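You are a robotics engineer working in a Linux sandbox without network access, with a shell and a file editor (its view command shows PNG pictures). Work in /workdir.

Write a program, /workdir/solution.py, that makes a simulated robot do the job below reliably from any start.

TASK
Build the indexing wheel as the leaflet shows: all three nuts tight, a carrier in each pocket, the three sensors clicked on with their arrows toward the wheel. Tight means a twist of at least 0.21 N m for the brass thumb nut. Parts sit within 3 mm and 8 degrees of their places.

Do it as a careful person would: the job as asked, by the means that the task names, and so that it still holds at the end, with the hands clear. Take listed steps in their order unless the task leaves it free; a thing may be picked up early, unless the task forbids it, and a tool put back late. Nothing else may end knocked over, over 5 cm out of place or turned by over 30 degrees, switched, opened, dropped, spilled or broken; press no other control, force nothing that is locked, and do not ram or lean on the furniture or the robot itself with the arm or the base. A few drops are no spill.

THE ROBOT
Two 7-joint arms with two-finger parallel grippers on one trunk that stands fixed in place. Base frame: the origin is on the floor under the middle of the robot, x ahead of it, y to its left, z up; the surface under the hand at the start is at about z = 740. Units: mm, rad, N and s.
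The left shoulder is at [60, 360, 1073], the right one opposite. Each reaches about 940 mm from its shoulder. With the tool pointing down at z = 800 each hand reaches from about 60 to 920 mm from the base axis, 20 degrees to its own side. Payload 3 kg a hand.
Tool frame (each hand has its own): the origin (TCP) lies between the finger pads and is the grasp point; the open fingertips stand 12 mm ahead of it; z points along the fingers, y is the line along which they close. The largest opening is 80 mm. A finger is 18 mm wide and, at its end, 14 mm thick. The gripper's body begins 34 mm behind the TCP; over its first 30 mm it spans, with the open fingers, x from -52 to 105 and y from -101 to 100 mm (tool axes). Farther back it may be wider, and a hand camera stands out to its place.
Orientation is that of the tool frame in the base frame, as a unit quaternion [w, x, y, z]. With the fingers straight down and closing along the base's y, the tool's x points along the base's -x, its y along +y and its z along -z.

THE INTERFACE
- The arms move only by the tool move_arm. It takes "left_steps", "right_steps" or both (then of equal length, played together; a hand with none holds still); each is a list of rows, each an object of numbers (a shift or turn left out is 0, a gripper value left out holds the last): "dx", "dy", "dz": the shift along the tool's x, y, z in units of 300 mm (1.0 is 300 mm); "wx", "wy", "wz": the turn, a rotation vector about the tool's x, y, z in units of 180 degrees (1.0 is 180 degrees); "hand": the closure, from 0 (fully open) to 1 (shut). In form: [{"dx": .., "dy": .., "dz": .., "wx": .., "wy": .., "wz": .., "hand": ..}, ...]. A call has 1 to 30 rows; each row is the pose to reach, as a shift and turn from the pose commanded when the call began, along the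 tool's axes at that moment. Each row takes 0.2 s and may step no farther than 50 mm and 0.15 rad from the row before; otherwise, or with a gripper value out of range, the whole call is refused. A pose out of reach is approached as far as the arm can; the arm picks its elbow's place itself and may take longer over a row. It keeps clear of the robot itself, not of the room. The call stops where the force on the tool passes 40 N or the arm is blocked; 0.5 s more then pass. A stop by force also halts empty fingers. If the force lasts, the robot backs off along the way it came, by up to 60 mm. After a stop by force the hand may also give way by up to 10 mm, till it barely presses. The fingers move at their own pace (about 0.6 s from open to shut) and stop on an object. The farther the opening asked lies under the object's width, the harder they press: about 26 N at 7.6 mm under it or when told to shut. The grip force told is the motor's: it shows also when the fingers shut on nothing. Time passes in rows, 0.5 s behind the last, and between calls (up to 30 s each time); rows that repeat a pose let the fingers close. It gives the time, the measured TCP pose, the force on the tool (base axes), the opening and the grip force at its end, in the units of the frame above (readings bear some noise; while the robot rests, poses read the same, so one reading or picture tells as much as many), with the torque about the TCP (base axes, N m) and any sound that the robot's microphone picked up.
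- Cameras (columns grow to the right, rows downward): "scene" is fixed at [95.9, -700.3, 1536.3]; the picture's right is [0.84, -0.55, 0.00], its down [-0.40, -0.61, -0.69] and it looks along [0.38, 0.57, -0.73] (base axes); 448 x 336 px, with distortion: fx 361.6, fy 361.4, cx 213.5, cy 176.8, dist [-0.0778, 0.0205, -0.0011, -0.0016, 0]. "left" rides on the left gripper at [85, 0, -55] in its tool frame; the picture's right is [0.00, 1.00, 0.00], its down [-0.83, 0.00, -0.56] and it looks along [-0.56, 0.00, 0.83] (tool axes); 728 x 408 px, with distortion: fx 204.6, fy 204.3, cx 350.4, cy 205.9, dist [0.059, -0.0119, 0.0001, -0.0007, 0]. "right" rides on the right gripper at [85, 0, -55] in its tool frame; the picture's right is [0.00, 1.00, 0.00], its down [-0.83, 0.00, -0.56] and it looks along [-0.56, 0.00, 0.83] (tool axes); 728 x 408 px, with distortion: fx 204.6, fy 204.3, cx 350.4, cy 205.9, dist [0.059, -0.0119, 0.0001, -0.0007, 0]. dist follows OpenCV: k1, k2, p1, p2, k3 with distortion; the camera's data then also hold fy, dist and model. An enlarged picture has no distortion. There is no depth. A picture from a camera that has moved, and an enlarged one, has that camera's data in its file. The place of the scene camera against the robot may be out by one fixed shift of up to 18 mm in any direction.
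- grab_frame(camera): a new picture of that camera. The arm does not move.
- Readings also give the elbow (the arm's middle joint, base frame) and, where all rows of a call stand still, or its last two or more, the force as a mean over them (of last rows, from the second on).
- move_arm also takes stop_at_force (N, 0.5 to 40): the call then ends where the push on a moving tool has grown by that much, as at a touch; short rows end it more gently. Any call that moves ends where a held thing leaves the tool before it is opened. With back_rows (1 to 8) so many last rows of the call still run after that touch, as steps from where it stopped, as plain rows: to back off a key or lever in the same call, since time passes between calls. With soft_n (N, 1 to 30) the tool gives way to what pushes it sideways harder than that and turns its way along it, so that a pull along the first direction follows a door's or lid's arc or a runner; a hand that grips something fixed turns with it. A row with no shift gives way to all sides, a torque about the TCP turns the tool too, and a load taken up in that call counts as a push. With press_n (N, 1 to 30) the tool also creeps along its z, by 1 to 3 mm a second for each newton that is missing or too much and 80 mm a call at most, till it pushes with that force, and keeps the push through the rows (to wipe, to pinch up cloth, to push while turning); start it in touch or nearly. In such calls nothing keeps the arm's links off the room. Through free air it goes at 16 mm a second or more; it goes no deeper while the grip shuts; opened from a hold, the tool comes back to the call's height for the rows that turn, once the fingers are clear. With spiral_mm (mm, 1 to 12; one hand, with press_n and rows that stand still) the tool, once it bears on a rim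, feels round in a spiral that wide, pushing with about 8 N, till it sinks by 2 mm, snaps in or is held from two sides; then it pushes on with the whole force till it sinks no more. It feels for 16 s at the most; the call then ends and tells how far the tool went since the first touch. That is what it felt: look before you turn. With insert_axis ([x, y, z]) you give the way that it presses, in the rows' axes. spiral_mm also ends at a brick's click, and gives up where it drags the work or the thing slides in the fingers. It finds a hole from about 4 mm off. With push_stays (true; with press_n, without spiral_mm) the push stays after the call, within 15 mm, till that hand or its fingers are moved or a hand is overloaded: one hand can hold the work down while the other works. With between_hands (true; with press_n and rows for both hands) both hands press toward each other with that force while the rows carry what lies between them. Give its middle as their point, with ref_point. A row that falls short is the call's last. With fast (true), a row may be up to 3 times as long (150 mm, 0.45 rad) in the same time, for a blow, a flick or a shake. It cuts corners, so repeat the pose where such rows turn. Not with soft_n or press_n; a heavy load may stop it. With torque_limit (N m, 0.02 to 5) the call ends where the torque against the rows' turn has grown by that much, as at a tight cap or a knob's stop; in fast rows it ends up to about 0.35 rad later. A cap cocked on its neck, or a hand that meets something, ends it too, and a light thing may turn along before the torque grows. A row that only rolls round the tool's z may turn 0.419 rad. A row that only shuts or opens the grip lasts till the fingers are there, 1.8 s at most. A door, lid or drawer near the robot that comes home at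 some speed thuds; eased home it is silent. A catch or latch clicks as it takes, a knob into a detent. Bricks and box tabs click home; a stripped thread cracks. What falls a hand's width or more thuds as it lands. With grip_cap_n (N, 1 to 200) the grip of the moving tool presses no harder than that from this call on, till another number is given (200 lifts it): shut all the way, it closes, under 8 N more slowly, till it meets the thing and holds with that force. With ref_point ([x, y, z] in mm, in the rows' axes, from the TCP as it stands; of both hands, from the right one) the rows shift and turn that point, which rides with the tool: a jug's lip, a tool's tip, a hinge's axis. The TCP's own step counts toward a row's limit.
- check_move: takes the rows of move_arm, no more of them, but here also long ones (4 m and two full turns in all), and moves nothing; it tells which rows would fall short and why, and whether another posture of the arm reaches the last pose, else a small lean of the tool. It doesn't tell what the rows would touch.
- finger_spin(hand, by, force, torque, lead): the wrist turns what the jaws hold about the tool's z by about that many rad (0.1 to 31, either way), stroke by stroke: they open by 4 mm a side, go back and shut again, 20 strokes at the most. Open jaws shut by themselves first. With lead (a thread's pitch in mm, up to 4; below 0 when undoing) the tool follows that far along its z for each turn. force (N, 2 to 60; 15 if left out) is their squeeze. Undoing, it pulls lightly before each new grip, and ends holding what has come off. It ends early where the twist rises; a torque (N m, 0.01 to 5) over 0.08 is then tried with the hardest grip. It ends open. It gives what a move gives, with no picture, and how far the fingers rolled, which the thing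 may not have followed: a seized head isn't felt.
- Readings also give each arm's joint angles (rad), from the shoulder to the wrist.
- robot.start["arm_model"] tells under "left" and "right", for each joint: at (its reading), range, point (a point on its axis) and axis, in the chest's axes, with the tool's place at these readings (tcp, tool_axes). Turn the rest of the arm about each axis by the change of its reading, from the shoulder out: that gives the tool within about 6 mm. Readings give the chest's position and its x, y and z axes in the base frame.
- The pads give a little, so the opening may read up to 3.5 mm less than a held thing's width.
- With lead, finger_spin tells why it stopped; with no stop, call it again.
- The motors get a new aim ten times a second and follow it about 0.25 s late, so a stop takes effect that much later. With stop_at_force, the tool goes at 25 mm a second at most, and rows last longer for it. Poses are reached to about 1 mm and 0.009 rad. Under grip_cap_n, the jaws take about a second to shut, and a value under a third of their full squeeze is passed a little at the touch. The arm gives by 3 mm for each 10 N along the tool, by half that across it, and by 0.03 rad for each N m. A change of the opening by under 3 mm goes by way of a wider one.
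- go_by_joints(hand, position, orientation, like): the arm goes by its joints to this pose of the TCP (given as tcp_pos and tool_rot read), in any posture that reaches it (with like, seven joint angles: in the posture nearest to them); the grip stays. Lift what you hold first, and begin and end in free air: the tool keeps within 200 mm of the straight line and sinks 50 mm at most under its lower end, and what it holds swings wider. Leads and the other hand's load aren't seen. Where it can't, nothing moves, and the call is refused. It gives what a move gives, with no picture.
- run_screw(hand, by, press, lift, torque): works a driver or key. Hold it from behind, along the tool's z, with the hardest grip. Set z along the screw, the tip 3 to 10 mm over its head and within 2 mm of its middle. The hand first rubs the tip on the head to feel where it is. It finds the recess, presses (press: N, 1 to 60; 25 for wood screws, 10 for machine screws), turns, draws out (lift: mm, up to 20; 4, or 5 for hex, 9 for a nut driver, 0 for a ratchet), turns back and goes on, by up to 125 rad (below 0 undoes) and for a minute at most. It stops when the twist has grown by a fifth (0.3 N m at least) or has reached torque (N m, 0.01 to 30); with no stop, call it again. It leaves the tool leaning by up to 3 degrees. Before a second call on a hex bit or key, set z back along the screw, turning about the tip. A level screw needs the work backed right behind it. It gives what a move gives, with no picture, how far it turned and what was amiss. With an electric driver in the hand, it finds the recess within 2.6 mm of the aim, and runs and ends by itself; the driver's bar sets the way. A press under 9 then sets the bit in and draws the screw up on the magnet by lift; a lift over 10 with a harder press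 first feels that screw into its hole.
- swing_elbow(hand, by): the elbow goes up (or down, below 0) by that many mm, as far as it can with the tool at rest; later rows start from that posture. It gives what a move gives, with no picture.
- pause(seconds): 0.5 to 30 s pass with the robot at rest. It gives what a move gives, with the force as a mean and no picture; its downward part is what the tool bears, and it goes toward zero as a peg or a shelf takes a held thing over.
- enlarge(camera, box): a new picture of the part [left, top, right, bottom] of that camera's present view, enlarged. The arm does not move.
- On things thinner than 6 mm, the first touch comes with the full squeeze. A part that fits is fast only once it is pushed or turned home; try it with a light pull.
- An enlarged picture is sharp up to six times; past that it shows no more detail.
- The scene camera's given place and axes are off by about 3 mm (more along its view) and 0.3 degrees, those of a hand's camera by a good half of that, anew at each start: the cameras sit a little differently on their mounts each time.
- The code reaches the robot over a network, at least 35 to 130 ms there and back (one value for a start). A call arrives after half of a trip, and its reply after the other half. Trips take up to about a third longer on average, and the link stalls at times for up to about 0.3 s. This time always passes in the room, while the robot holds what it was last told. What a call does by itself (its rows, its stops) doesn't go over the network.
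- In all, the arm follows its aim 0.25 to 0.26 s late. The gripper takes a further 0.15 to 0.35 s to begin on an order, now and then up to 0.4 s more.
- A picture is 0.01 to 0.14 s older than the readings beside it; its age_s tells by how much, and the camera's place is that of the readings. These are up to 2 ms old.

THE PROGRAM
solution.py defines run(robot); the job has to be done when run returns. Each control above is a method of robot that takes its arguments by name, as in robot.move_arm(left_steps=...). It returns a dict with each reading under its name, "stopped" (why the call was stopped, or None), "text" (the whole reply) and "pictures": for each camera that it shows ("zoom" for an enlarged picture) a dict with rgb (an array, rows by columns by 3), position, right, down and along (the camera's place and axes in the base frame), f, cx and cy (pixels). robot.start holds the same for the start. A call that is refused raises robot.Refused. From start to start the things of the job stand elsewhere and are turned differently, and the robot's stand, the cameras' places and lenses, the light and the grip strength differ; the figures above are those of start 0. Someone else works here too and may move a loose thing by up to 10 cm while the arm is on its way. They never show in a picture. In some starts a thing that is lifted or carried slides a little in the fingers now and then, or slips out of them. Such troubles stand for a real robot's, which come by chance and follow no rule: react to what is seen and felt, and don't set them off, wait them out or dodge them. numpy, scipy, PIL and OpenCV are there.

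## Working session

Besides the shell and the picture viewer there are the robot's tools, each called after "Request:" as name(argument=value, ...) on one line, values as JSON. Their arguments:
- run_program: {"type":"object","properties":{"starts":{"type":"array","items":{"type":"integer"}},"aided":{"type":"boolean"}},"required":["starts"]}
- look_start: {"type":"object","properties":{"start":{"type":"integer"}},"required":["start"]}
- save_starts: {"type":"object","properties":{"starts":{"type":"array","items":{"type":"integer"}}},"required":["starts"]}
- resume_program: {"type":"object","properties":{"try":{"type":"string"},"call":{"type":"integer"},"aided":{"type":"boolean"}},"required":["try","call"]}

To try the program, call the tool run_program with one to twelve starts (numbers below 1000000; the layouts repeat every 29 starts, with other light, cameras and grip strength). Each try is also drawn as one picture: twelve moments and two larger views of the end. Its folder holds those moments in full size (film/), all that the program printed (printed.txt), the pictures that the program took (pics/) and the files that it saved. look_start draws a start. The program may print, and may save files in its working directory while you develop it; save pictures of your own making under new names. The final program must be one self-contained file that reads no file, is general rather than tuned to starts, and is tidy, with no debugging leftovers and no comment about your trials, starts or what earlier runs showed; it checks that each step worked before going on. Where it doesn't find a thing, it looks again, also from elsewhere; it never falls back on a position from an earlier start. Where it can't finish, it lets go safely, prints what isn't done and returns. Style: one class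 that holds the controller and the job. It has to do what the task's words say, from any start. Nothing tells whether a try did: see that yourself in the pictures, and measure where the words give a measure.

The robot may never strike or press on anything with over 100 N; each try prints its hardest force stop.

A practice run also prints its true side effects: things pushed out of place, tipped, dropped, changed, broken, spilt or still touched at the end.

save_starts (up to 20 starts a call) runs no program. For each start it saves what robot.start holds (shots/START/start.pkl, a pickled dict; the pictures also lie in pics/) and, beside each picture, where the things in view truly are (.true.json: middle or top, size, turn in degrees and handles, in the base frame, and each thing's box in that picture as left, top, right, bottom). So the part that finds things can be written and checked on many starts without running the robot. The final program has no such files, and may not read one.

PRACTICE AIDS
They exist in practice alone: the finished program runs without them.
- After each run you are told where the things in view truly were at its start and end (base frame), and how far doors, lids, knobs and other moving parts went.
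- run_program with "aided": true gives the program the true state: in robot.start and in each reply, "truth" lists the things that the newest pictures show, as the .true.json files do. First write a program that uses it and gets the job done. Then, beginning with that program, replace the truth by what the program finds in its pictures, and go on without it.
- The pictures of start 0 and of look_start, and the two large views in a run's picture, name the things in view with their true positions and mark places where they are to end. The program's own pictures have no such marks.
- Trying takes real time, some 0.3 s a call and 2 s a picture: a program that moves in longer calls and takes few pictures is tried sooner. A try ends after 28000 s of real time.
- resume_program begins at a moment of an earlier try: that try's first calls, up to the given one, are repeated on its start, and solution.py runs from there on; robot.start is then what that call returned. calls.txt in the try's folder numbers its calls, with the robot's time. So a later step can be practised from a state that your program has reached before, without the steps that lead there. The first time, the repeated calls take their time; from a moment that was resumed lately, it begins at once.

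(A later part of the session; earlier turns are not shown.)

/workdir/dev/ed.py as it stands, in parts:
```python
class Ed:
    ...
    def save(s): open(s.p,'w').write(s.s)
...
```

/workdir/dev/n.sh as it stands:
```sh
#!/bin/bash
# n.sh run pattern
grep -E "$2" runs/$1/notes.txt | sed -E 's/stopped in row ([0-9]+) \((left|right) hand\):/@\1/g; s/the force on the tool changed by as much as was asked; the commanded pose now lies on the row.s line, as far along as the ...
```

Request:
run_program(starts=[58,66,68,70,71,72,74,78,80,81,82,84])

```text
start 58: the program ran to its end; ended at 1347 s after 990 calls; force stops 0; side effects: none; picture: runs/029_start58/film.png
truly, at the start (base frame, mm): white spacer middle [320.0, 278.0, 748.0], turned 74.0 degrees; white spacer middle [400.0, 444.0, 748.0], turned 84.0 degrees; white spacer middle [341.0, -154.0, 748.0], turned 139.0 degrees; white spacer middle [279.0, 319.0, 748.0], turned 119.0 degrees; curved guide rail middle [430.0, -167.0, 745.0], turned 139.0 degrees; curved guide rail middle [420.0, 260.0, 745.0], turned -176.0 degrees; green thrust ring middle [291.0, -59.0, 745.0], turned 26.0 degrees; purple star wheel middle [521.0, 226.0, 748.0], turned 175.0 degrees; purple star wheel middle [526.0, 417.0, 748.0], turned 37.0 degrees; steel clamp collar middle [398.0, 365.0, 744.0], turned -117.0 degrees; white test carrier middle [457.0, -285.0, 763.0], turned 7.0 degrees; white test carrier middle [339.0, -414.0, 763.0], turned -157.0 degrees; white test carrier middle [664.0, -369.0, 763.0], turned -152.0 degrees; white test carrier middle [510.0, -437.0, 763.0], turned -42.0 degrees; brass thumb nut middle [303.0, -224.0, 748.0], turned -178.0 degrees; brass thumb nut middle [318.0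, 209.0, 748.0], turned -79.0 degrees
truly, at the end (base frame, mm): white spacer middle [496.0, -46.0, 794.0], turned 43.0 degrees; white spacer middle [496.0, 86.0, 794.0], turned 10.0 degrees; white spacer middle [403.0, -46.0, 794.0], turned 123.0 degrees; curved guide rail middle [450.0, -53.0, 807.0], turned -90.0 degrees; curved guide rail middle [450.0, 94.0, 807.0], turned 90.0 degrees; purple star wheel middle [449.0, 21.0, 821.0], turned 178.0 degrees; purple star wheel middle [449.0, 21.0, 804.0], turned -2.0 degrees; steel clamp collar middle [449.0, 21.0, 833.0], turned -164.0 degrees; white test carrier middle [498.0, 20.0, 809.0], turned 7.0 degrees; white test carrier middle [400.0, 21.0, 809.0], turned -53.0 degrees; white test carrier middle [448.0, -27.0, 809.0], turned -107.0 degrees; white test carrier middle [450.0, 68.0, 809.0], turned 18.0 degrees; brass thumb nut middle [403.0, 87.0, 820.0], turned -163.0 degrees; brass thumb nut middle [496.0, -46.0, 820.0], turned -110.0 degrees; brass thumb nut middle [449.0, 21.0, 845.0], turned -26.0 degrees; orange photo eye middle [355.0, 51.0, 802.0], turned -90.0 degrees
fitted 20 sim 1347 real 2382 ['#3TROUBLE', '#7SPIRAL', '#16SHIFT', '#16EXAMINE', '#18SHIFT', '#18EXAMINE']

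start 66: the program ran to its end; ended at 1194 s after 893 calls; force stops 0; side effects: none; picture: runs/029_start66/film.png
truly, at the start (base frame, mm): white spacer middle [340.0, 16.0, 748.0], turned -65.0 degrees; white spacer middle [325.0, 143.0, 748.0], turned -134.0 degrees; white spacer middle [655.0, -70.0, 748.0], turned -166.0 degrees; white spacer middle [314.0, 93.0, 748.0], turned -41.0 degrees; curved guide rail middle [420.0, -141.0, 745.0], turned -76.0 degrees; curved guide rail middle [415.0, 170.0, 745.0], turned 79.0 degrees; green thrust ring middle [375.0, 368.0, 745.0], turned 121.0 degrees; purple star wheel middle [595.0, 223.0, 748.0], turned -80.0 degrees; purple star wheel middle [703.0, 383.0, 748.0], turned 100.0 degrees; steel clamp collar middle [440.0, 448.0, 744.0], turned 175.0 degrees; white test carrier middle [579.0, -281.0, 763.0], turned 161.0 degrees; white test carrier middle [541.0, -409.0, 763.0], turned -137.0 degrees; white test carrier middle [604.0, -143.0, 763.0], turned -131.0 degrees; white test carrier middle [544.0, -220.0, 763.0], turned 82.0 degrees; brass thumb nut middle [513.0, -342.0, 748.0], turned 81.0 degrees; brass thumb nut middle [381.0, 282.0, 748.0], turned -35.0 degrees
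truly, at the end (base frame, mm): white spacer middle [546.0, -46.0, 794.0], turned 24.0 degrees; white spacer middle [546.0, 88.0, 794.0], turned -50.0 degrees; white spacer middle [453.0, 88.0, 794.0], turned 149.0 degrees; white spacer middle [452.0, -45.0, 794.0], turned -11.0 degrees; curved guide rail middle [500.0, 95.0, 807.0], turned 90.0 degrees; curved guide rail middle [499.0, -53.0, 807.0], turned -90.0 degrees; green thrust ring middle [500.0, 22.0, 791.0], turned 73.0 degrees; purple star wheel middle [500.0, 21.0, 804.0], turned -92.0 degrees; purple star wheel middle [500.0, 21.0, 821.0], turned 88.0 degrees; steel clamp collar middle [500.0, 22.0, 833.0], turned 49.0 degrees; white test carrier middle [499.0, -26.0, 809.0], turned -154.0 degrees; white test carrier middle [548.0, 21.0, 809.0], turned -119.0 degrees; white test carrier middle [452.0, 22.0, 809.0], turned -50.0 degrees; white test carrier middle [501.0, 70.0, 809.0], turned 111.0 degrees; brass thumb nut middle [500.0, 21.0, 845.0], turned 19.0 degrees; brass thumb nut middle [546.0, -46.0, 820.0], turned -79.0 degrees
fitted 20 sim 1194 real 2178 ['#12SPIRAL', '#13SPIRAL']

start 68: the program ran to its end; ended at 1635 s after 1179 calls; force stops 0; side effects: none; picture: runs/029_start68/film.png
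truly, at the start (base frame, mm): white spacer middle [433.0, -246.0, 748.0], turned 113.0 degrees; white spacer middle [343.0, 87.0, 748.0], turned -110.0 degrees; white spacer middle [373.0, -284.0, 748.0], turned 12.0 degrees; white spacer middle [287.0, 55.0, 748.0], turned -59.0 degrees; curved guide rail middle [662.0, -103.0, 745.0], turned -172.0 degrees; curved guide rail middle [449.0, 256.0, 745.0], turned 2.0 degrees; green thrust ring middle [364.0, 290.0, 745.0], turned 3.0 degrees; purple star wheel middle [582.0, 242.0, 748.0], turned 22.0 degrees; purple star wheel middle [511.0, 402.0, 748.0], turned 86.0 degrees; steel clamp collar middle [700.0, 310.0, 744.0], turned -63.0 degrees; white test carrier middle [302.0, -144.0, 763.0], turned -71.0 degrees; white test carrier middle [611.0, -291.0, 763.0], turned -34.0 degrees; white test carrier middle [415.0, -165.0, 763.0], turned -161.0 degrees; white test carrier middle [579.0, -197.0, 763.0], turned 66.0 degrees; brass thumb nut middle [378.0, -360.0, 748.0], turned -97.0 degrees; brass thumb nut middle [355.0, 174.0, 748.0], turned 81.0 degrees
truly, at the end (base frame, mm): white spacer middle [545.0, -46.0, 794.0], turned 128.0 degrees; white spacer middle [453.0, -46.0, 794.0], turned 10.0 degrees; white spacer middle [546.0, 86.0, 794.0], turned -12.0 degrees; curved guide rail middle [500.0, -53.0, 807.0], turned -90.0 degrees; curved guide rail middle [499.0, 94.0, 807.0], turned 90.0 degrees; green thrust ring middle [499.0, 21.0, 791.0], turned -27.0 degrees; purple star wheel middle [499.0, 21.0, 804.0], turned 89.0 degrees; purple star wheel middle [499.0, 21.0, 821.0], turned 89.0 degrees; steel clamp collar middle [499.0, 21.0, 833.0], turned -98.0 degrees; white test carrier middle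 [547.0, 20.0, 809.0], turned -97.0 degrees; white test carrier middle [451.0, 21.0, 809.0], turned 56.0 degrees; white test carrier middle [499.0, 69.0, 809.0], turned -145.0 degrees; white test carrier middle [500.0, -28.0, 809.0], turned 96.0 degrees; brass thumb nut middle [545.0, -46.0, 820.0], turned -80.0 degrees; brass thumb nut middle [453.0, 87.0, 820.0], turned 39.0 degrees; brass thumb nut middle [499.0, 21.0, 845.0], turned 121.0 degrees
fitted 20 sim 1634 real 2762 ['#5DRAG', '#9REMARK', '#9TROUBLE', '#9TROUBLE', '#9AGAIN', '#9AGAIN', '#9SPIRAL', '#9AGAIN', '#9SPIRAL', '#9AGAIN', '#9TROUBLE', '#10TROUBLE', '#12SHIFT', '#12EXAMINE', '#13SPIRAL', '#13AGAIN', '#13SPIRAL', '#19SHIFT', '#19REMARK', '#19TROUBLE']

start 70: the program ran to its end; ended at 1839 s after 1328 calls; force stops 0; side effects: none; picture: runs/029_start70/film.png
truly, at the start (base frame, mm): white spacer middle [438.0, 123.0, 748.0], turned 9.0 degrees; white spacer middle [599.0, 353.0, 748.0], turned 26.0 degrees; white spacer middle [639.0, -150.0, 748.0], turned 71.0 degrees; white spacer middle [515.0, 269.0, 748.0], turned -57.0 degrees; curved guide rail middle [397.0, 15.0, 745.0], turned -112.0 degrees; curved guide rail middle [476.0, 176.0, 745.0], turned 95.0 degrees; green thrust ring middle [492.0, 475.0, 745.0], turned -58.0 degrees; purple star wheel middle [690.0, 264.0, 748.0], turned -97.0 degrees; purple star wheel middle [771.0, 406.0, 748.0], turned 11.0 degrees; steel clamp collar middle [404.0, 315.0, 744.0], turned -128.0 degrees; white test carrier middle [411.0, -127.0, 763.0], turned 109.0 degrees; white test carrier middle [532.0, -342.0, 763.0], turned -178.0 degrees; white test carrier middle [736.0, -160.0, 763.0], turned -40.0 degrees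; white test carrier middle [466.0, -413.0, 763.0], turned 32.0 degrees; brass thumb nut middle [478.0, -236.0, 748.0], turned -32.0 degrees; brass thumb nut middle [406.0, 252.0, 748.0], turned -145.0 degrees
truly, at the end (base frame, mm): white spacer middle [553.0, -46.0, 794.0], turned 54.0 degrees; white spacer middle [646.0, -46.0, 794.0], turned -5.0 degrees; white spacer middle [553.0, 87.0, 794.0], turned 85.0 degrees; white spacer middle [645.0, 86.0, 794.0], turned -25.0 degrees; curved guide rail middle [599.0, 95.0, 807.0], turned 90.0 degrees; curved guide rail middle [599.0, -53.0, 807.0], turned -90.0 degrees; green thrust ring middle [600.0, 21.0, 791.0], turned 121.0 degrees; purple star wheel middle [599.0, 21.0, 804.0], turned -91.0 degrees; purple star wheel middle [599.0, 21.0, 821.0], turned -1.0 degrees; steel clamp collar middle [599.0, 20.0, 833.0], turned -165.0 degrees; white test carrier middle [600.0, 69.0, 809.0], turned 124.0 degrees; white test carrier middle [599.0, -27.0, 809.0], turned -135.0 degrees; white test carrier middle [551.0, 21.0, 809.0], turned -55.0 degrees; white test carrier middle [647.0, 21.0, 809.0], turned 45.0 degrees; brass thumb nut middle [599.0, 21.0, 845.0], turned -121.0 degrees; brass thumb nut middle [645.0, -46.0, 820.0], turned -167.0 degrees
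fitted 20 sim 1839 real 3123 ['#13SPIRAL', '#15SPIRAL', '#19REMARK', '#19TROUBLE', '#19EXAMINE', '#19EXAMINE', '#19EXAMINE', '#19EXAMINE', '#19EXAMINE', '#19SHIFT', '#19EXAMINE', '#19SHIFT', '#19REMARK', '#19TROUBLE', '#19EXAMINE', '#19SHIFT', '#19EXAMINE', '#19SHIFT', '#19REMARK', '#19TROUBLE']

start 71: the program ran to its end; ended at 1381 s after 979 calls; force stops 0; side effects: none; picture: runs/029_start71/film.png
truly, at the start (base frame, mm): white spacer middle [543.0, -144.0, 748.0], turned 106.0 degrees; white spacer middle [350.0, 86.0, 748.0], turned 173.0 degrees; white spacer middle [455.0, -244.0, 748.0], turned 31.0 degrees; white spacer middle [311.0, 78.0, 748.0], turned -47.0 degrees; curved guide rail middle [321.0, -12.0, 745.0], turned 152.0 degrees; curved guide rail middle [345.0, 220.0, 745.0], turned -116.0 degrees; green thrust ring middle [459.0, 387.0, 745.0], turned 66.0 degrees; purple star wheel middle [575.0, 206.0, 748.0], turned -77.0 degrees; purple star wheel middle [565.0, 366.0, 748.0], turned -167.0 degrees; steel clamp collar middle [449.0, 212.0, 744.0], turned 103.0 degrees; white test carrier middle [363.0, -436.0, 763.0], turned -76.0 degrees; white test carrier middle [421.0, -149.0, 763.0], turned -13.0 degrees; white test carrier middle [359.0, -291.0, 763.0], turned -87.0 degrees; white test carrier middle [351.0, -197.0, 763.0], turned 22.0 degrees; brass thumb nut middle [563.0, -316.0, 748.0], turned 98.0 degrees; brass thumb nut middle [345.0, 315.0, 748.0], turned -174.0 degrees
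truly, at the end (base frame, mm): white spacer middle [454.0, 86.0, 794.0], turned 120.0 degrees; white spacer middle [546.0, -47.0, 794.0], turned 81.0 degrees; white spacer middle [454.0, -46.0, 794.0], turned 91.0 degrees; white spacer middle [546.0, 85.0, 794.0], turned -32.0 degrees; curved guide rail middle [500.0, -54.0, 807.0], turned -90.0 degrees; curved guide rail middle [500.0, 93.0, 807.0], turned 90.0 degrees; purple star wheel middle [500.0, 19.0, 821.0], turned -92.0 degrees; purple star wheel middle [500.0, 19.0, 804.0], turned 178.0 degrees; steel clamp collar middle [500.0, 20.0, 833.0], turned 82.0 degrees; white test carrier middle [500.0, 67.0, 809.0], turned -17.0 degrees; white test carrier middle [452.0, 19.0, 809.0], turned 46.0 degrees; white test carrier middle [549.0, 19.0, 809.0], turned -89.0 degrees; white test carrier middle [500.0, -29.0, 809.0], turned 38.0 degrees; brass thumb nut middle [546.0, -47.0, 820.0], turned 98.0 degrees; brass thumb nut middle [500.0, 19.0, 845.0], turned -10.0 degrees; brass thumb nut middle [454.0, 86.0, 820.0], turned 150.0 degrees
fitted 20 sim 1381 real 2426 ['#2SPIRAL', '#12SHIFT', '#12EXAMINE', '#13SPIRAL', '#13AGAIN', '#15SPIRAL']

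start 72: the program ran to its end; ended at 1478 s after 1079 calls; force stops 0; side effects: none; picture: runs/029_start72/film.png
truly, at the start (base frame, mm): white spacer middle [420.0, -329.0, 748.0], turned -56.0 degrees; white spacer middle [443.0, 281.0, 748.0], turned 62.0 degrees; white spacer middle [676.0, -255.0, 748.0], turned 154.0 degrees; white spacer middle [587.0, 305.0, 748.0], turned 68.0 degrees; curved guide rail middle [824.0, -253.0, 745.0], turned -71.0 degrees; curved guide rail middle [543.0, 183.0, 745.0], turned 85.0 degrees; green thrust ring middle [456.0, 360.0, 745.0], turned 164.0 degrees; purple star wheel middle [697.0, 212.0, 748.0], turned -74.0 degrees; purple star wheel middle [659.0, 410.0, 748.0], turned -92.0 degrees; steel clamp collar middle [514.0, 462.0, 744.0], turned 56.0 degrees; white test carrier middle [516.0, -277.0, 763.0], turned 135.0 degrees; white test carrier middle [723.0, -200.0, 763.0], turned -82.0 degrees; white test carrier middle [609.0, -321.0, 763.0], turned 146.0 degrees; white test carrier middle [607.0, -169.0, 763.0], turned 33.0 degrees; brass thumb nut middle [442.0, -179.0, 748.0], turned 44.0 degrees; brass thumb nut middle [406.0, 145.0, 748.0], turned -108.0 degrees
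truly, at the end (base frame, mm): white spacer middle [553.0, -46.0, 794.0], turned -12.0 degrees; white spacer middle [647.0, 86.0, 794.0], turned 92.0 degrees; white spacer middle [646.0, -46.0, 794.0], turned 168.0 degrees; white spacer middle [554.0, 86.0, 794.0], turned 37.0 degrees; curved guide rail middle [600.0, 94.0, 807.0], turned 90.0 degrees; curved guide rail middle [600.0, -54.0, 807.0], turned -90.0 degrees; green thrust ring middle [600.0, 20.0, 791.0], turned 122.0 degrees; purple star wheel middle [600.0, 20.0, 821.0], turned -91.0 degrees; purple star wheel middle [600.0, 20.0, 804.0], turned 179.0 degrees; steel clamp collar middle [600.0, 19.0, 833.0], turned -83.0 degrees; white test carrier middle [648.0, 18.0, 809.0], turned 134.0 degrees; white test carrier middle [552.0, 21.0, 809.0], turned -90.0 degrees; white test carrier middle [601.0, 68.0, 809.0], turned -168.0 degrees; white test carrier middle [600.0, -27.0, 809.0], turned 63.0 degrees; brass thumb nut middle [600.0, 20.0, 845.0], turned -110.0 degrees; brass thumb nut middle [554.0, 86.0, 820.0], turned -111.0 degrees
fitted 20 sim 1478 real 2539 ['#1SPIRAL', '#4SHIFT', '#5SHIFT', '#12REMARK', '#12TROUBLE', '#12EXAMINE', '#12SHIFT', '#12EXAMINE', '#13SPIRAL', '#14SPIRAL', '#16TROUBLE', '#16EXAMINE', '#16SPIRAL', '#16AGAIN', '#18SPIRAL']

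start 74: the program ran to its end; ended at 1696 s after 1256 calls; force stops 0; side effects: none; picture: runs/029_start74/film.png
truly, at the start (base frame, mm): white spacer middle [491.0, 155.0, 748.0], turned -145.0 degrees; white spacer middle [484.0, 257.0, 748.0], turned -93.0 degrees; white spacer middle [360.0, -7.0, 748.0], turned -175.0 degrees; white spacer middle [410.0, 438.0, 748.0], turned 103.0 degrees; curved guide rail middle [348.0, -382.0, 745.0], turned -149.0 degrees; curved guide rail middle [370.0, 209.0, 745.0], turned -172.0 degrees; green thrust ring middle [433.0, 390.0, 745.0], turned -80.0 degrees; purple star wheel middle [638.0, 238.0, 748.0], turned -80.0 degrees; purple star wheel middle [652.0, 399.0, 748.0], turned -10.0 degrees; steel clamp collar middle [540.0, 188.0, 744.0], turned 48.0 degrees; white test carrier middle [449.0, -374.0, 763.0], turned -58.0 degrees; white test carrier middle [633.0, -280.0, 763.0], turned 98.0 degrees; white test carrier middle [590.0, -149.0, 763.0], turned 25.0 degrees; white test carrier middle [526.0, -157.0, 763.0], turned 90.0 degrees; brass thumb nut middle [418.0, -129.0, 748.0], turned 73.0 degrees; brass thumb nut middle [548.0, 348.0, 748.0], turned 70.0 degrees
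truly, at the end (base frame, mm): white spacer middle [596.0, -45.0, 794.0], turned -146.0 degrees; white spacer middle [596.0, 86.0, 794.0], turned -66.0 degrees; white spacer middle [503.0, -46.0, 794.0], turned -145.0 degrees; white spacer middle [503.0, 87.0, 794.0], turned -3.0 degrees; curved guide rail middle [550.0, -53.0, 807.0], turned -90.0 degrees; curved guide rail middle [549.0, 94.0, 807.0], turned 90.0 degrees; green thrust ring middle [550.0, 21.0, 791.0], turned -125.0 degrees; purple star wheel middle [549.0, 21.0, 804.0], turned -91.0 degrees; purple star wheel middle [549.0, 21.0, 821.0], turned -91.0 degrees; steel clamp collar middle [550.0, 21.0, 833.0], turned 25.0 degrees; white test carrier middle [598.0, 20.0, 809.0], turned -43.0 degrees; white test carrier middle [501.0, 21.0, 809.0], turned -118.0 degrees; white test carrier middle [549.0, -27.0, 809.0], turned 57.0 degrees; white test carrier middle [550.0, 70.0, 809.0], turned 150.0 degrees; brass thumb nut middle [549.0, 21.0, 845.0], turned -3.0 degrees; brass thumb nut middle [503.0, 87.0, 820.0], turned 14.0 degrees
fitted 20 sim 1696 real 2880 ['#5SHIFT', '#13SPIRAL', '#15SPIRAL', '#15AGAIN', '#15SPIRAL', '#15AGAIN', '#16REMARK', '#16TROUBLE', '#16EXAMINE', '#16EXAMINE', '#16SHIFT', '#16REMARK', '#16TROUBLE', '#16EXAMINE', '#16SHIFT', '#16EXAMINE', '#16EXAMINE', '#16SHIFT', '#16REMARK', '#16TROUBLE']

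start 78: the program ran to its end; ended at 1332 s after 970 calls; force stops 0; side effects: none; picture: runs/029_start78/film.png
truly, at the start (base frame, mm): white spacer middle [395.0, 51.0, 748.0], turned -31.0 degrees; white spacer middle [356.0, 299.0, 748.0], turned -26.0 degrees; white spacer middle [480.0, -197.0, 748.0], turned 42.0 degrees; white spacer middle [377.0, -78.0, 748.0], turned 41.0 degrees; curved guide rail middle [488.0, -133.0, 745.0], turned 94.0 degrees; curved guide rail middle [394.0, 142.0, 745.0], turned -177.0 degrees; green thrust ring middle [449.0, 283.0, 745.0], turned 100.0 degrees; purple star wheel middle [635.0, 238.0, 748.0], turned -57.0 degrees; purple star wheel middle [703.0, 421.0, 748.0], turned 16.0 degrees; steel clamp collar middle [491.0, 376.0, 744.0], turned -135.0 degrees; white test carrier middle [844.0, -321.0, 763.0], turned -152.0 degrees; white test carrier middle [541.0, -318.0, 763.0], turned 162.0 degrees; white test carrier middle [690.0, -153.0, 763.0], turned -9.0 degrees; white test carrier middle [598.0, -173.0, 763.0], turned -120.0 degrees; brass thumb nut middle [362.0, -172.0, 748.0], turned -49.0 degrees; brass thumb nut middle [461.0, 171.0, 748.0], turned -176.0 degrees
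truly, at the end (base frame, mm): white spacer middle [503.0, 86.0, 794.0], turned 60.0 degrees; white spacer middle [596.0, 86.0, 794.0], turned 4.0 degrees; white spacer middle [597.0, -46.0, 794.0], turned 57.0 degrees; white spacer middle [503.0, -47.0, 794.0], turned 40.0 degrees; curved guide rail middle [550.0, -54.0, 807.0], turned -90.0 degrees; curved guide rail middle [550.0, 94.0, 807.0], turned 90.0 degrees; green thrust ring middle [550.0, 20.0, 791.0], turned 69.0 degrees; purple star wheel middle [550.0, 20.0, 804.0], turned -92.0 degrees; purple star wheel middle [550.0, 20.0, 821.0], turned -2.0 degrees; steel clamp collar middle [550.0, 20.0, 833.0], turned 175.0 degrees; white test carrier middle [502.0, 20.0, 809.0], turned -152.0 degrees; white test carrier middle [598.0, 19.0, 809.0], turned 177.0 degrees; white test carrier middle [549.0, -28.0, 809.0], turned 37.0 degrees; white test carrier middle [550.0, 68.0, 809.0], turned -91.0 degrees; brass thumb nut middle [596.0, -46.0, 820.0], turned -84.0 degrees; brass thumb nut middle [550.0, 20.0, 845.0], turned 82.0 degrees
fitted 20 sim 1332 real 2361 ['#5SHIFT', '#8AGAIN', '#9AGAIN', '#9AGAIN', '#15SPIRAL', '#15AGAIN']

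start 80: the program ran to its end; ended at 1284 s after 916 calls; force stops 0; side effects: none; picture: runs/029_start80/film.png
truly, at the start (base frame, mm): white spacer middle [580.0, -328.0, 748.0], turned 25.0 degrees; white spacer middle [406.0, -80.0, 748.0], turned -79.0 degrees; white spacer middle [705.0, -255.0, 748.0], turned -44.0 degrees; white spacer middle [476.0, 436.0, 748.0], turned -72.0 degrees; curved guide rail middle [452.0, -131.0, 745.0], turned -92.0 degrees; curved guide rail middle [588.0, 248.0, 745.0], turned 131.0 degrees; green thrust ring middle [515.0, 378.0, 745.0], turned -78.0 degrees; purple star wheel middle [747.0, 274.0, 748.0], turned -6.0 degrees; purple star wheel middle [721.0, 421.0, 748.0], turned 67.0 degrees; steel clamp collar middle [453.0, 368.0, 744.0], turned -136.0 degrees; white test carrier middle [497.0, -262.0, 763.0], turned 34.0 degrees; white test carrier middle [620.0, -456.0, 763.0], turned -92.0 degrees; white test carrier middle [755.0, -152.0, 763.0], turned -30.0 degrees; white test carrier middle [441.0, -377.0, 763.0], turned 152.0 degrees; brass thumb nut middle [615.0, -216.0, 748.0], turned 67.0 degrees; brass thumb nut middle [398.0, 431.0, 748.0], turned 150.0 degrees
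truly, at the end (base frame, mm): white spacer middle [645.0, -45.0, 794.0], turned 53.0 degrees; white spacer middle [552.0, -43.0, 794.0], turned -96.0 degrees; white spacer middle [553.0, 88.0, 794.0], turned -14.0 degrees; white spacer middle [646.0, 87.0, 794.0], turned -132.0 degrees; curved guide rail middle [599.0, -51.0, 807.0], turned -90.0 degrees; curved guide rail middle [600.0, 96.0, 807.0], turned 89.0 degrees; green thrust ring middle [599.0, 21.0, 791.0], turned -123.0 degrees; purple star wheel middle [599.0, 22.0, 804.0], turned -1.0 degrees; purple star wheel middle [599.0, 22.0, 821.0], turned 89.0 degrees; steel clamp collar middle [599.0, 21.0, 833.0], turned -170.0 degrees; white test carrier middle [600.0, 71.0, 809.0], turned 64.0 degrees; white test carrier middle [599.0, -26.0, 809.0], turned -31.0 degrees; white test carrier middle [552.0, 23.0, 809.0], turned -46.0 degrees; white test carrier middle [647.0, 22.0, 809.0], turned 170.0 degrees; brass thumb nut middle [599.0, 22.0, 845.0], turned -2.0 degrees; brass thumb nut middle [645.0, -45.0, 820.0], turned 94.0 degrees
fitted 20 sim 1284 real 2310 ['#1SPIRAL', '#2TROUBLE', '#13SPIRAL', '#15SPIRAL']

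start 81: the program ran to its end; ended at 1173 s after 889 calls; force stops 0; side effects: none; picture: runs/029_start81/film.png
truly, at the start (base frame, mm): white spacer middle [405.0, -48.0, 748.0], turned 12.0 degrees; white spacer middle [487.0, 219.0, 748.0], turned 5.0 degrees; white spacer middle [430.0, -335.0, 748.0], turned -27.0 degrees; white spacer middle [472.0, -151.0, 748.0], turned 78.0 degrees; curved guide rail middle [640.0, -189.0, 745.0], turned 58.0 degrees; curved guide rail middle [478.0, 418.0, 745.0], turned -74.0 degrees; green thrust ring middle [359.0, 30.0, 745.0], turned 76.0 degrees; purple star wheel middle [668.0, 214.0, 748.0], turned -60.0 degrees; purple star wheel middle [673.0, 399.0, 748.0], turned 128.0 degrees; steel clamp collar middle [367.0, 106.0, 744.0], turned -27.0 degrees; white test carrier middle [600.0, -467.0, 763.0], turned -136.0 degrees; white test carrier middle [483.0, -412.0, 763.0], turned -50.0 degrees; white test carrier middle [365.0, -276.0, 763.0], turned -151.0 degrees; white test carrier middle [363.0, -185.0, 763.0], turned -24.0 degrees; brass thumb nut middle [423.0, -120.0, 748.0], turned -100.0 degrees; brass thumb nut middle [538.0, 214.0, 748.0], turned -141.0 degrees
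truly, at the end (base frame, mm): white spacer middle [597.0, -47.0, 794.0], turned 123.0 degrees; white spacer middle [596.0, 86.0, 794.0], turned 49.0 degrees; white spacer middle [504.0, -46.0, 794.0], turned 20.0 degrees; white spacer middle [504.0, 86.0, 794.0], turned 113.0 degrees; curved guide rail middle [550.0, -54.0, 807.0], turned -90.0 degrees; curved guide rail middle [550.0, 94.0, 807.0], turned 90.0 degrees; purple star wheel middle [550.0, 20.0, 821.0], turned -92.0 degrees; purple star wheel middle [550.0, 20.0, 804.0], turned 89.0 degrees; steel clamp collar middle [551.0, 20.0, 833.0], turned -28.0 degrees; white test carrier middle [503.0, 21.0, 809.0], turned -120.0 degrees; white test carrier middle [550.0, -28.0, 809.0], turned 10.0 degrees; white test carrier middle [598.0, 19.0, 809.0], turned -151.0 degrees; white test carrier middle [550.0, 68.0, 809.0], turned -6.0 degrees; brass thumb nut middle [596.0, -47.0, 820.0], turned -105.0 degrees; brass thumb nut middle [550.0, 20.0, 845.0], turned 92.0 degrees; brass thumb nut middle [504.0, 86.0, 820.0], turned 126.0 degrees
fitted 20 sim 1173 real 2153 ['#14SPIRAL', '#15SPIRAL']

start 82: the program ran to its end; ended at 1343 s after 998 calls; force stops 0; side effects: none; picture: runs/029_start82/film.png
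truly, at the start (base frame, mm): white spacer middle [363.0, -365.0, 748.0], turned -118.0 degrees; white spacer middle [267.0, 360.0, 748.0], turned -142.0 degrees; white spacer middle [578.0, -278.0, 748.0], turned 170.0 degrees; white spacer middle [297.0, 123.0, 748.0], turned 29.0 degrees; curved guide rail middle [358.0, -290.0, 745.0], turned 100.0 degrees; curved guide rail middle [257.0, 17.0, 745.0], turned 2.0 degrees; green thrust ring middle [294.0, 212.0, 745.0], turned -169.0 degrees; purple star wheel middle [538.0, 222.0, 748.0], turned -82.0 degrees; purple star wheel middle [598.0, 388.0, 748.0], turned -64.0 degrees; steel clamp collar middle [333.0, 367.0, 744.0], turned -72.0 degrees; white test carrier middle [483.0, -259.0, 763.0], turned 58.0 degrees; white test carrier middle [542.0, -439.0, 763.0], turned -98.0 degrees; white test carrier middle [237.0, -116.0, 763.0], turned -86.0 degrees; white test carrier middle [370.0, -202.0, 763.0], turned 66.0 degrees; brass thumb nut middle [482.0, -155.0, 748.0], turned 150.0 degrees; brass thumb nut middle [415.0, 234.0, 748.0], turned -19.0 degrees
truly, at the end (base frame, mm): white spacer middle [404.0, -46.0, 794.0], turned -88.0 degrees; white spacer middle [496.0, -47.0, 794.0], turned -146.0 degrees; white spacer middle [496.0, 86.0, 794.0], turned 60.0 degrees; curved guide rail middle [449.0, -54.0, 807.0], turned -90.0 degrees; curved guide rail middle [450.0, 94.0, 807.0], turned 90.0 degrees; green thrust ring middle [450.0, 20.0, 791.0], turned 158.0 degrees; purple star wheel middle [450.0, 20.0, 804.0], turned -91.0 degrees; purple star wheel middle [450.0, 20.0, 821.0], turned -91.0 degrees; steel clamp collar middle [450.0, 19.0, 833.0], turned -110.0 degrees; white test carrier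 middle [450.0, 68.0, 809.0], turned 103.0 degrees; white test carrier middle [450.0, -28.0, 809.0], turned -38.0 degrees; white test carrier middle [402.0, 20.0, 809.0], turned -10.0 degrees; white test carrier middle [497.0, 20.0, 809.0], turned 51.0 degrees; brass thumb nut middle [496.0, -47.0, 820.0], turned 114.0 degrees; brass thumb nut middle [450.0, 20.0, 845.0], turned -145.0 degrees; brass thumb nut middle [403.0, 86.0, 820.0], turned 39.0 degrees
fitted 20 sim 1343 real 2443 ['#9TROUBLE', '#9AGAIN', '#9AGAIN', '#13SPIRAL', '#15SPIRAL', '#15AGAIN', '#16SPIRAL']

start 84: the program ran to its end; ended at 1433 s after 1021 calls; force stops 0; side effects: none; picture: runs/029_start84/film.png
truly, at the start (base frame, mm): white spacer middle [330.0, -233.0, 748.0], turned 98.0 degrees; white spacer middle [287.0, 111.0, 748.0], turned 32.0 degrees; white spacer middle [443.0, -241.0, 748.0], turned 41.0 degrees; white spacer middle [352.0, -9.0, 748.0], turned 116.0 degrees; curved guide rail middle [526.0, -183.0, 745.0], turned -142.0 degrees; curved guide rail middle [373.0, 162.0, 745.0], turned 88.0 degrees; green thrust ring middle [358.0, 354.0, 745.0], turned 26.0 degrees; purple star wheel middle [601.0, 213.0, 748.0], turned -87.0 degrees; purple star wheel middle [565.0, 428.0, 748.0], turned 29.0 degrees; steel clamp collar middle [687.0, 343.0, 744.0], turned -111.0 degrees; white test carrier middle [484.0, -411.0, 763.0], turned 120.0 degrees; white test carrier middle [395.0, -179.0, 763.0], turned -79.0 degrees; white test carrier middle [324.0, -114.0, 763.0], turned -122.0 degrees; white test carrier middle [371.0, -335.0, 763.0], turned 126.0 degrees; brass thumb nut middle [688.0, -216.0, 748.0], turned -138.0 degrees; brass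 thumb nut middle [409.0, 482.0, 748.0], turned 147.0 degrees
truly, at the end (base frame, mm): white spacer middle [453.0, -46.0, 794.0], turned 82.0 degrees; white spacer middle [547.0, 86.0, 794.0], turned 90.0 degrees; white spacer middle [546.0, -48.0, 794.0], turned 41.0 degrees; white spacer middle [454.0, 87.0, 794.0], turned -167.0 degrees; curved guide rail middle [500.0, 94.0, 807.0], turned 90.0 degrees; curved guide rail middle [499.0, -55.0, 807.0], turned -91.0 degrees; green thrust ring middle [499.0, 20.0, 791.0], turned -21.0 degrees; purple star wheel middle [500.0, 20.0, 821.0], turned -91.0 degrees; purple star wheel middle [500.0, 20.0, 804.0], turned -1.0 degrees; steel clamp collar middle [499.0, 19.0, 833.0], turned -147.0 degrees; white test carrier middle [453.0, 20.0, 809.0], turned -136.0 degrees; white test carrier middle [500.0, -28.0, 809.0], turned -65.0 degrees; white test carrier middle [500.0, 68.0, 809.0], turned -108.0 degrees; white test carrier middle [548.0, 19.0, 809.0], turned 143.0 degrees; brass thumb nut middle [545.0, -47.0, 820.0], turned -149.0 degrees; brass thumb nut middle [500.0, 20.0, 845.0], turned -65.0 degrees
fitted 20 sim 1433 real 2522 ['#9TROUBLE', '#10SPIRAL', '#12SHIFT', '#12EXAMINE', '#13SPIRAL', '#15SPIRAL', '#17SPIRAL', '#18SHIFT', '#18EXAMINE', '#19SPIRAL']
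```

```bash
cd /workdir; ls runs/029_start58 runs/029_start58/film; python3 -c "
from PIL import Image; print(Image.open('runs/029_start58/film.png').size)"; for s in 68 70 74 72 82 84; do echo == $s; dev/n.sh 029_start$s 'TROUBLE|SHIFT|DRAG' 130; done; dev/n.sh 029_start68 '#9 ' 150 | grep -v -E 'settle|stock'
```

```text
runs/029_start58:
calls.txt
film
film.png
log.pkl
notes.txt
pics
printed.txt
solution.py

runs/029_start58/film:
00_0s.png
01_37s.png
02_84s.png
03_159s.png
04_225s.png
05_322s.png
06_493s.png
07_675s.png
08_831s.png
09_971s.png
10_1197s.png
11_1347s.png
(1280, 1000)
== 68
c220 v52 #5 DRAG rail 11.59 5.73 [-25. -25. 0.] right lean -0.00 [0. 0.]
c516 v80 #9 TROUBLE the wheel slipped out of the fingers [503.9 122.7 892.9]
c541 v84 #9 TROUBLE the wheel is no longer where it was [504.9 230.4 813.8]
c621 v99 #9 TROUBLE the wheel would not go on [500.6 23.7 864.7]
c674 v107 #10 TROUBLE the wheel is no longer where it was [478.3 318.7 815.3]
c742 v120 #12 SHIFT nut 4.64 left lean 0.15 0.15 [535. 330.85 740. ] 1.00
c1102 v172 #19 SHIFT scanner 9.59 right lean 0.30 0.30 [ 435. -349.15 740. ] 1.00
c1112 v174 #19 TROUBLE the scanner slipped out of the fingers [ 434.6 -350.3 908.8]
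== 70
c1032 v138 #19 TROUBLE the scanner slipped out of the fingers [554.9 -38.2 900.8]
c1147 v164 #19 SHIFT scanner 5.22 right lean -0.00 -0.00 [ 419.28 -352.14 759.9 ] 0.00
c1179 v169 #19 SHIFT scanner 10.85 right lean 0.78 -0.52 [ 436.92 -349.33 742.4 ] 0.99
c1187 v170 #19 TROUBLE the scanner slipped out of the fingers [ 438.5 -347.5 907.1]
c1218 v177 #19 SHIFT scanner 3.99 right lean -0.00 -0.00 [ 479. -349.2 752.7] 0.00
c1253 v183 #19 SHIFT scanner 10.15 right lean 0.78 -0.52 [ 436.93 -349.15 741.53] 0.99
c1261 v184 #19 TROUBLE the scanner slipped out of the fingers [ 498.9 -350.7 900.9]
== 74
c229 v52 #5 SHIFT rail 6.36 left lean -0.15 -0.15 [435. 249.94 740. ] 1.00
c910 v129 #16 TROUBLE the carrier slipped out of the fingers [ 588.4 -146.2 920.7]
c960 v140 #16 SHIFT carrier 5.18 right lean -0.00 -0.00 [ 592.29 -186.74 760.18] -0.09
c968 v141 #16 TROUBLE the carrier slipped out of the fingers [ 647.9 -304.2 894.4]
c1001 v148 #16 SHIFT carrier 4.32 right lean -0.00 -0.00 [ 414.69 -338.77 760.18] -0.09
c1051 v157 #16 SHIFT carrier 12.39 right lean -0.52 0.78 [ 639.88 -348.79 743.98] 0.98
c1060 v158 #16 TROUBLE the carrier slipped out of the fingers [ 433.9 -358.7 907.2]
c1150 v176 #18 SHIFT sensor 5.51 right lean -0.00 -0.00 [ 635. -349.23 740. ] 1.00
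== 72
c196 v46 #4 SHIFT rail 8.00 right lean -0.30 -0.30 [ 435. -350.09 740. ] 1.00
c247 v55 #5 SHIFT rail 18.82 left lean -0.15 -0.15 [535. 249.91 740. ] 1.00
c640 v102 #12 TROUBLE the nut slipped out of the fingers [ 490.9 -121.4 889.3]
c671 v109 #12 SHIFT nut 17.39 right lean -0.52 0.78 [ 440.55 -184.41 762.43] -0.12
c915 v140 #16 TROUBLE the carrier is no longer where it was [ 721.3 -200.1 842.6]
== 82
c508 v77 #9 TROUBLE the wheel is no longer where it was [538.9 221. 814.3]
== 84
c501 v77 #9 TROUBLE the wheel is no longer where it was [561.6 427.2 814.3]
c601 v96 #12 SHIFT nut 6.25 left lean -0.15 -0.15 [495. 329.07 740. ] 1.00
c918 v139 #18 SHIFT sensor 6.30 right lean -0.15 -0.15 [ 435. -350.17 740. ] 1.00
c504 v78 #9 plan wheel left 8.93 -0.06 -1.57
c510 v79 #9 pick wheel left [510.4 402.07] [ 0.32 -0.45] 0.96
c513 v79 #9 grip 31.10 32 [-0.41 0.77 -0.9 ]
c515 v80 #9 hold [-0.18 0.25 0.13] [ 0.68 1.47 -0.53] 0.88
c516 v80 #9 REMARK @14 the held thing left the tool @14 the held thing left the tool
c516 v80 #9 TROUBLE the wheel slipped out of the fingers [503.9 122.7 892.9]
c535 v83 #9 plan wheel left 8.91 -0.76 -1.57
c541 v84 #9 pick wheel left [505.35 230. ] [ 0.53 -0.89] 0.36
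c541 v84 #9 TROUBLE the wheel is no longer where it was [504.9 230.4 813.8]
c549 v85 #9 plan wheel left 9.15 -1.19 -1.57
c555 v86 #9 pick wheel left [582.13 241.88] [0.16 0.32] 0.89
c558 v86 #9 grip 30.90 32 [-0.09 0.6 2.1 ]
c560 v87 #9 hold [-0.17 0.2 0.2 ] [2.33 1.86 2.34] 0.80
c565 v88 #9 replate [ 0.4 -0.09] 2.01 0.59 0.57
c569 v89 #9 hold [-0.23 0.03 0.08] [ 0.89 -5.29 -0.25] 0.88
c570 v89 #9 above [ 0.62 0.05 -0.39]
c572 v89 #9 lower [ 0.32 -0.65 20.31] [ 0.3 0. -2.1] @9 TOUCH
c574 v90 #9 hold [0.53 0.16 0.24] [-11.24 40.28 -0.75] 0.75
c574 v90 #9 miss [ 0.27 -0.02 20.47] [ -5.94 -35.95]
c574 v90 #9 AGAIN
c579 v91 #9 replate [ 0.55 -0.28] 1.15 0.54 0.71
c583 v92 #9 hold [-0.13 -0.02 -0.04] [ 0.56 -9.14 -0.37] 0.84
c584 v92 #9 above [ 0.63 -0.25 0.23]
c586 v92 #9 lower [ 0.23 -0.75 20.33] [-0.9 -1.3 -1.7] @9 TOUCH
c588 v93 #9 hold [0.67 0.17 0.26] [-15.7 52.34 0.87] 0.78
c588 v93 #9 miss [ 0.36 -0.15 20.05] [-14.1 -49.4]
c588 v93 #9 AGAIN
c593 v94 #9 replate [ 0.53 -0.13] 1.73 0.60 0.68
c597 v95 #9 hold [-0.08 -0.02 0.04] [-1.69 -7.06 -0.45] 0.79
c598 v95 #9 above [ 0.48 -0.29 -0.64]
c600 v95 #9 lower [ 0.18 -1.09 15.86] [ 1.2 -1.1 -3.7] @11 TOUCH
c601 v95 #9 SPIRAL [-0.22 -1.09 15.76] [ 0.7 -0.7 -2.4] the left tool went since the first touch: [-0.4, 0.0, -0.1] | @2 it sank and bears again, or i
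c604 v96 #9 hold [1.11 0.4 0.37] [-26.27 89.17 4.6 ] 0.81
c604 v96 #9 miss [ 0.23 -0.15 15.69] [-34.99 -82.78]
c604 v96 #9 AGAIN
c609 v97 #9 replate [ 0.47 -0.17] 0.56 0.56 0.54
c613 v98 #9 hold [-0.31 -0. -0. ] [ -0.86 -25.21 -4.16] 0.80
c614 v98 #9 above [-0.07 0.4 0.21]
c616 v98 #9 lower [ 0.43 -1. 14.81] [ 2.2 -3.9 -2.6] @11 TOUCH
c617 v98 #9 SPIRAL [-0.07 -0.9 14.61] [ 0.5 -1.1 -2.1] the left tool went since the first touch: [-0.5, 0.1, -0.3] | @2 it sank and bears again, or is
c620 v99 #9 hold [0.79 0.36 0.28] [-21.65 68.14 3.05] 0.81
c620 v99 #9 miss [ 0.15 -0.12 14.61] [-30.43 -64.84]
c620 v99 #9 AGAIN
c621 v99 #9 TROUBLE the wheel would not go on [500.6 23.7 864.7]
c637 v100 #9 plan wheel left 8.62 -1.05 -1.57
c643 v101 #9 pick wheel left [454.7 392.56] [ 0.38 -0.52] 0.86
c646 v101 #9 grip 31.30 32 [ 0.02 -0.44 0.2 ]
c648 v102 #9 hold [-0.26 0.23 -0.02] [0.32 1.7 1.51] 0.85
c653 v103 #9 replate [ 0.07 -0.49] -0.84 0.80 0.54
c657 v104 #9 hold [-0.07 0. 0.13] [-0.14 4.35 1.06] 0.93
c658 v104 #9 above [0.38 0.09 0.77]
c660 v104 #9 lower [-0.02 -0.21 -1.03] [-0.5 -0.1 -1.2] None
c662 v105 #9 hold [ 0.04 0. -0.06] [-0.98 -0.4 -0.3 ] 0.78
c662 v105 #9 miss [-0.07 -0.15 -0.77] [ 1.61 -0.32]
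c667 v106 #9 inspect [ 0.2 -0.18] -0.00 0.84
```

```bash
cd /workdir && python3 dev/lg.py 3 0.6 029_start68 84 87 88 90 96 107; dev/n.sh 029_start78 '#[89] ' 150 | grep -E 'lower|miss|replate';  dev/n.sh 029_start82 '#[9] ' 150 | grep -E 'lower|miss|replate'
```

```text
c485 v76 #8 replate [-0.34 -0.01] -2.46 0.90 0.52
c492 v77 #8 lower [ 0.57 0.1 17.98] [ 0.1 -0.1 0.6] @9 TOUCH
c494 v78 #8 miss [ 0.46 0.32 17.98] [-0.47 4.15]
c499 v79 #8 replate [-0.37 -0.14] -3.73 0.86 0.69
c506 v80 #8 lower [-0.13 -0.51 -0.83] [-0.5 0.4 0.2] None
c508 v81 #8 miss [-0.02 -0.29 -0.39] [-0.19 2.94]
c529 v85 #9 replate [ 0.08 -0.08] -4.05 0.84 0.44
c536 v86 #9 lower [ 0.07 -0.3 23.95] [-0.2 -0.5 0.3] @8 TOUCH
c538 v87 #9 miss [ 0.06 -0.28 23.97] [ 0.92 -1.28]
c543 v88 #9 replate [-0.34 -0.04] -4.75 0.82 0.71
c550 v89 #9 lower [-0.03 -0.11 23.17] [-0.8 0.1 -2.4] @8 TOUCH
c552 v90 #9 miss [-0.05 -0.12 23.22] [ 2.58 -0.3 ]
c557 v91 #9 replate [-0.5 0.12] -4.34 0.82 0.85
c564 v92 #9 lower [-0.51 0.05 -1.51] [-1.2 0.6 -1.3] None
c566 v93 #9 miss [-0.42 0.13 -1.17] [ 2.46 -3.65]
c532 v81 #9 replate [-0.04 0.33] -4.88 0.77 0.66
c539 v82 #9 lower [ 0.39 -0.46 24.65] [-1.7 0.2 -0.3] @8 TOUCH
c541 v83 #9 miss [ 0.49 -0.48 24.68] [-2.85 1.2 ]
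c546 v84 #9 replate [-0.08 0.2 ] -3.31 0.79 0.46
c553 v85 #9 lower [-0.02 0.14 24.07] [ 0.3 -0.6 -1.5] @8 TOUCH
c555 v86 #9 miss [ 0.14 -0.07 24.18] [-6.58 0.81]
c560 v87 #9 replate [0.06 0.24] -4.28 0.82 0.55
c567 v88 #9 lower [-0.34 0.12 -1.24] [-1.1 -0.4 -0.9] None
c569 v89 #9 miss [-0.17 0.13 -0.98] [-6.75 0.85]
```

View /workdir/v/a.png

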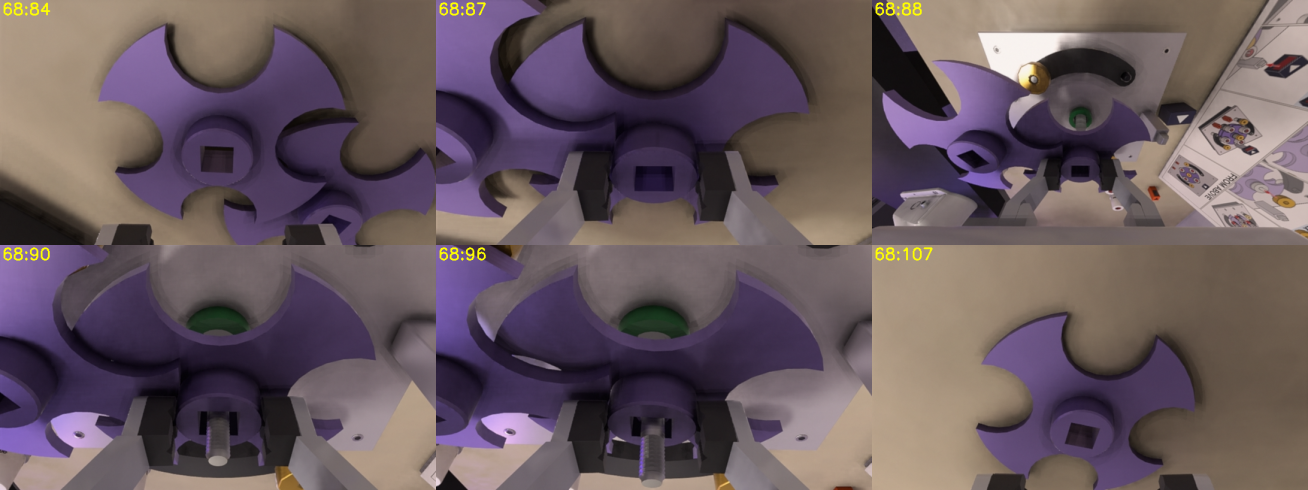

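```bash
cd /workdir && cat > dev/ends.py <<'E'
import sys,glob,os
from PIL import Image,ImageDraw
ds=sorted(glob.glob(f'/workdir/runs/{sys.argv[1]}_*'),key=lambda d:int(d.split('start')[1]))
box=tuple(map(int,sys.argv[2].split(','))); w,h=box[2]-box[0],box[3]-box[1]; s=400/w
out=Image.new('RGB',(1600,int(h*s)*((len(ds)+3)//4)))
for i,d in enumerate(ds):
    im=Image.open(d+'/film.png').crop(box).resize((400,int(h*s)),Image.LANCZOS); ImageDraw.Draw(im).text((3,3),d.split('start')[1],fill='yellow'); out.paste(im,(i%4*400,i//4*int(h*s)))
out.save('/workdir/v/a.png')
E
```

```text
(no output)
```

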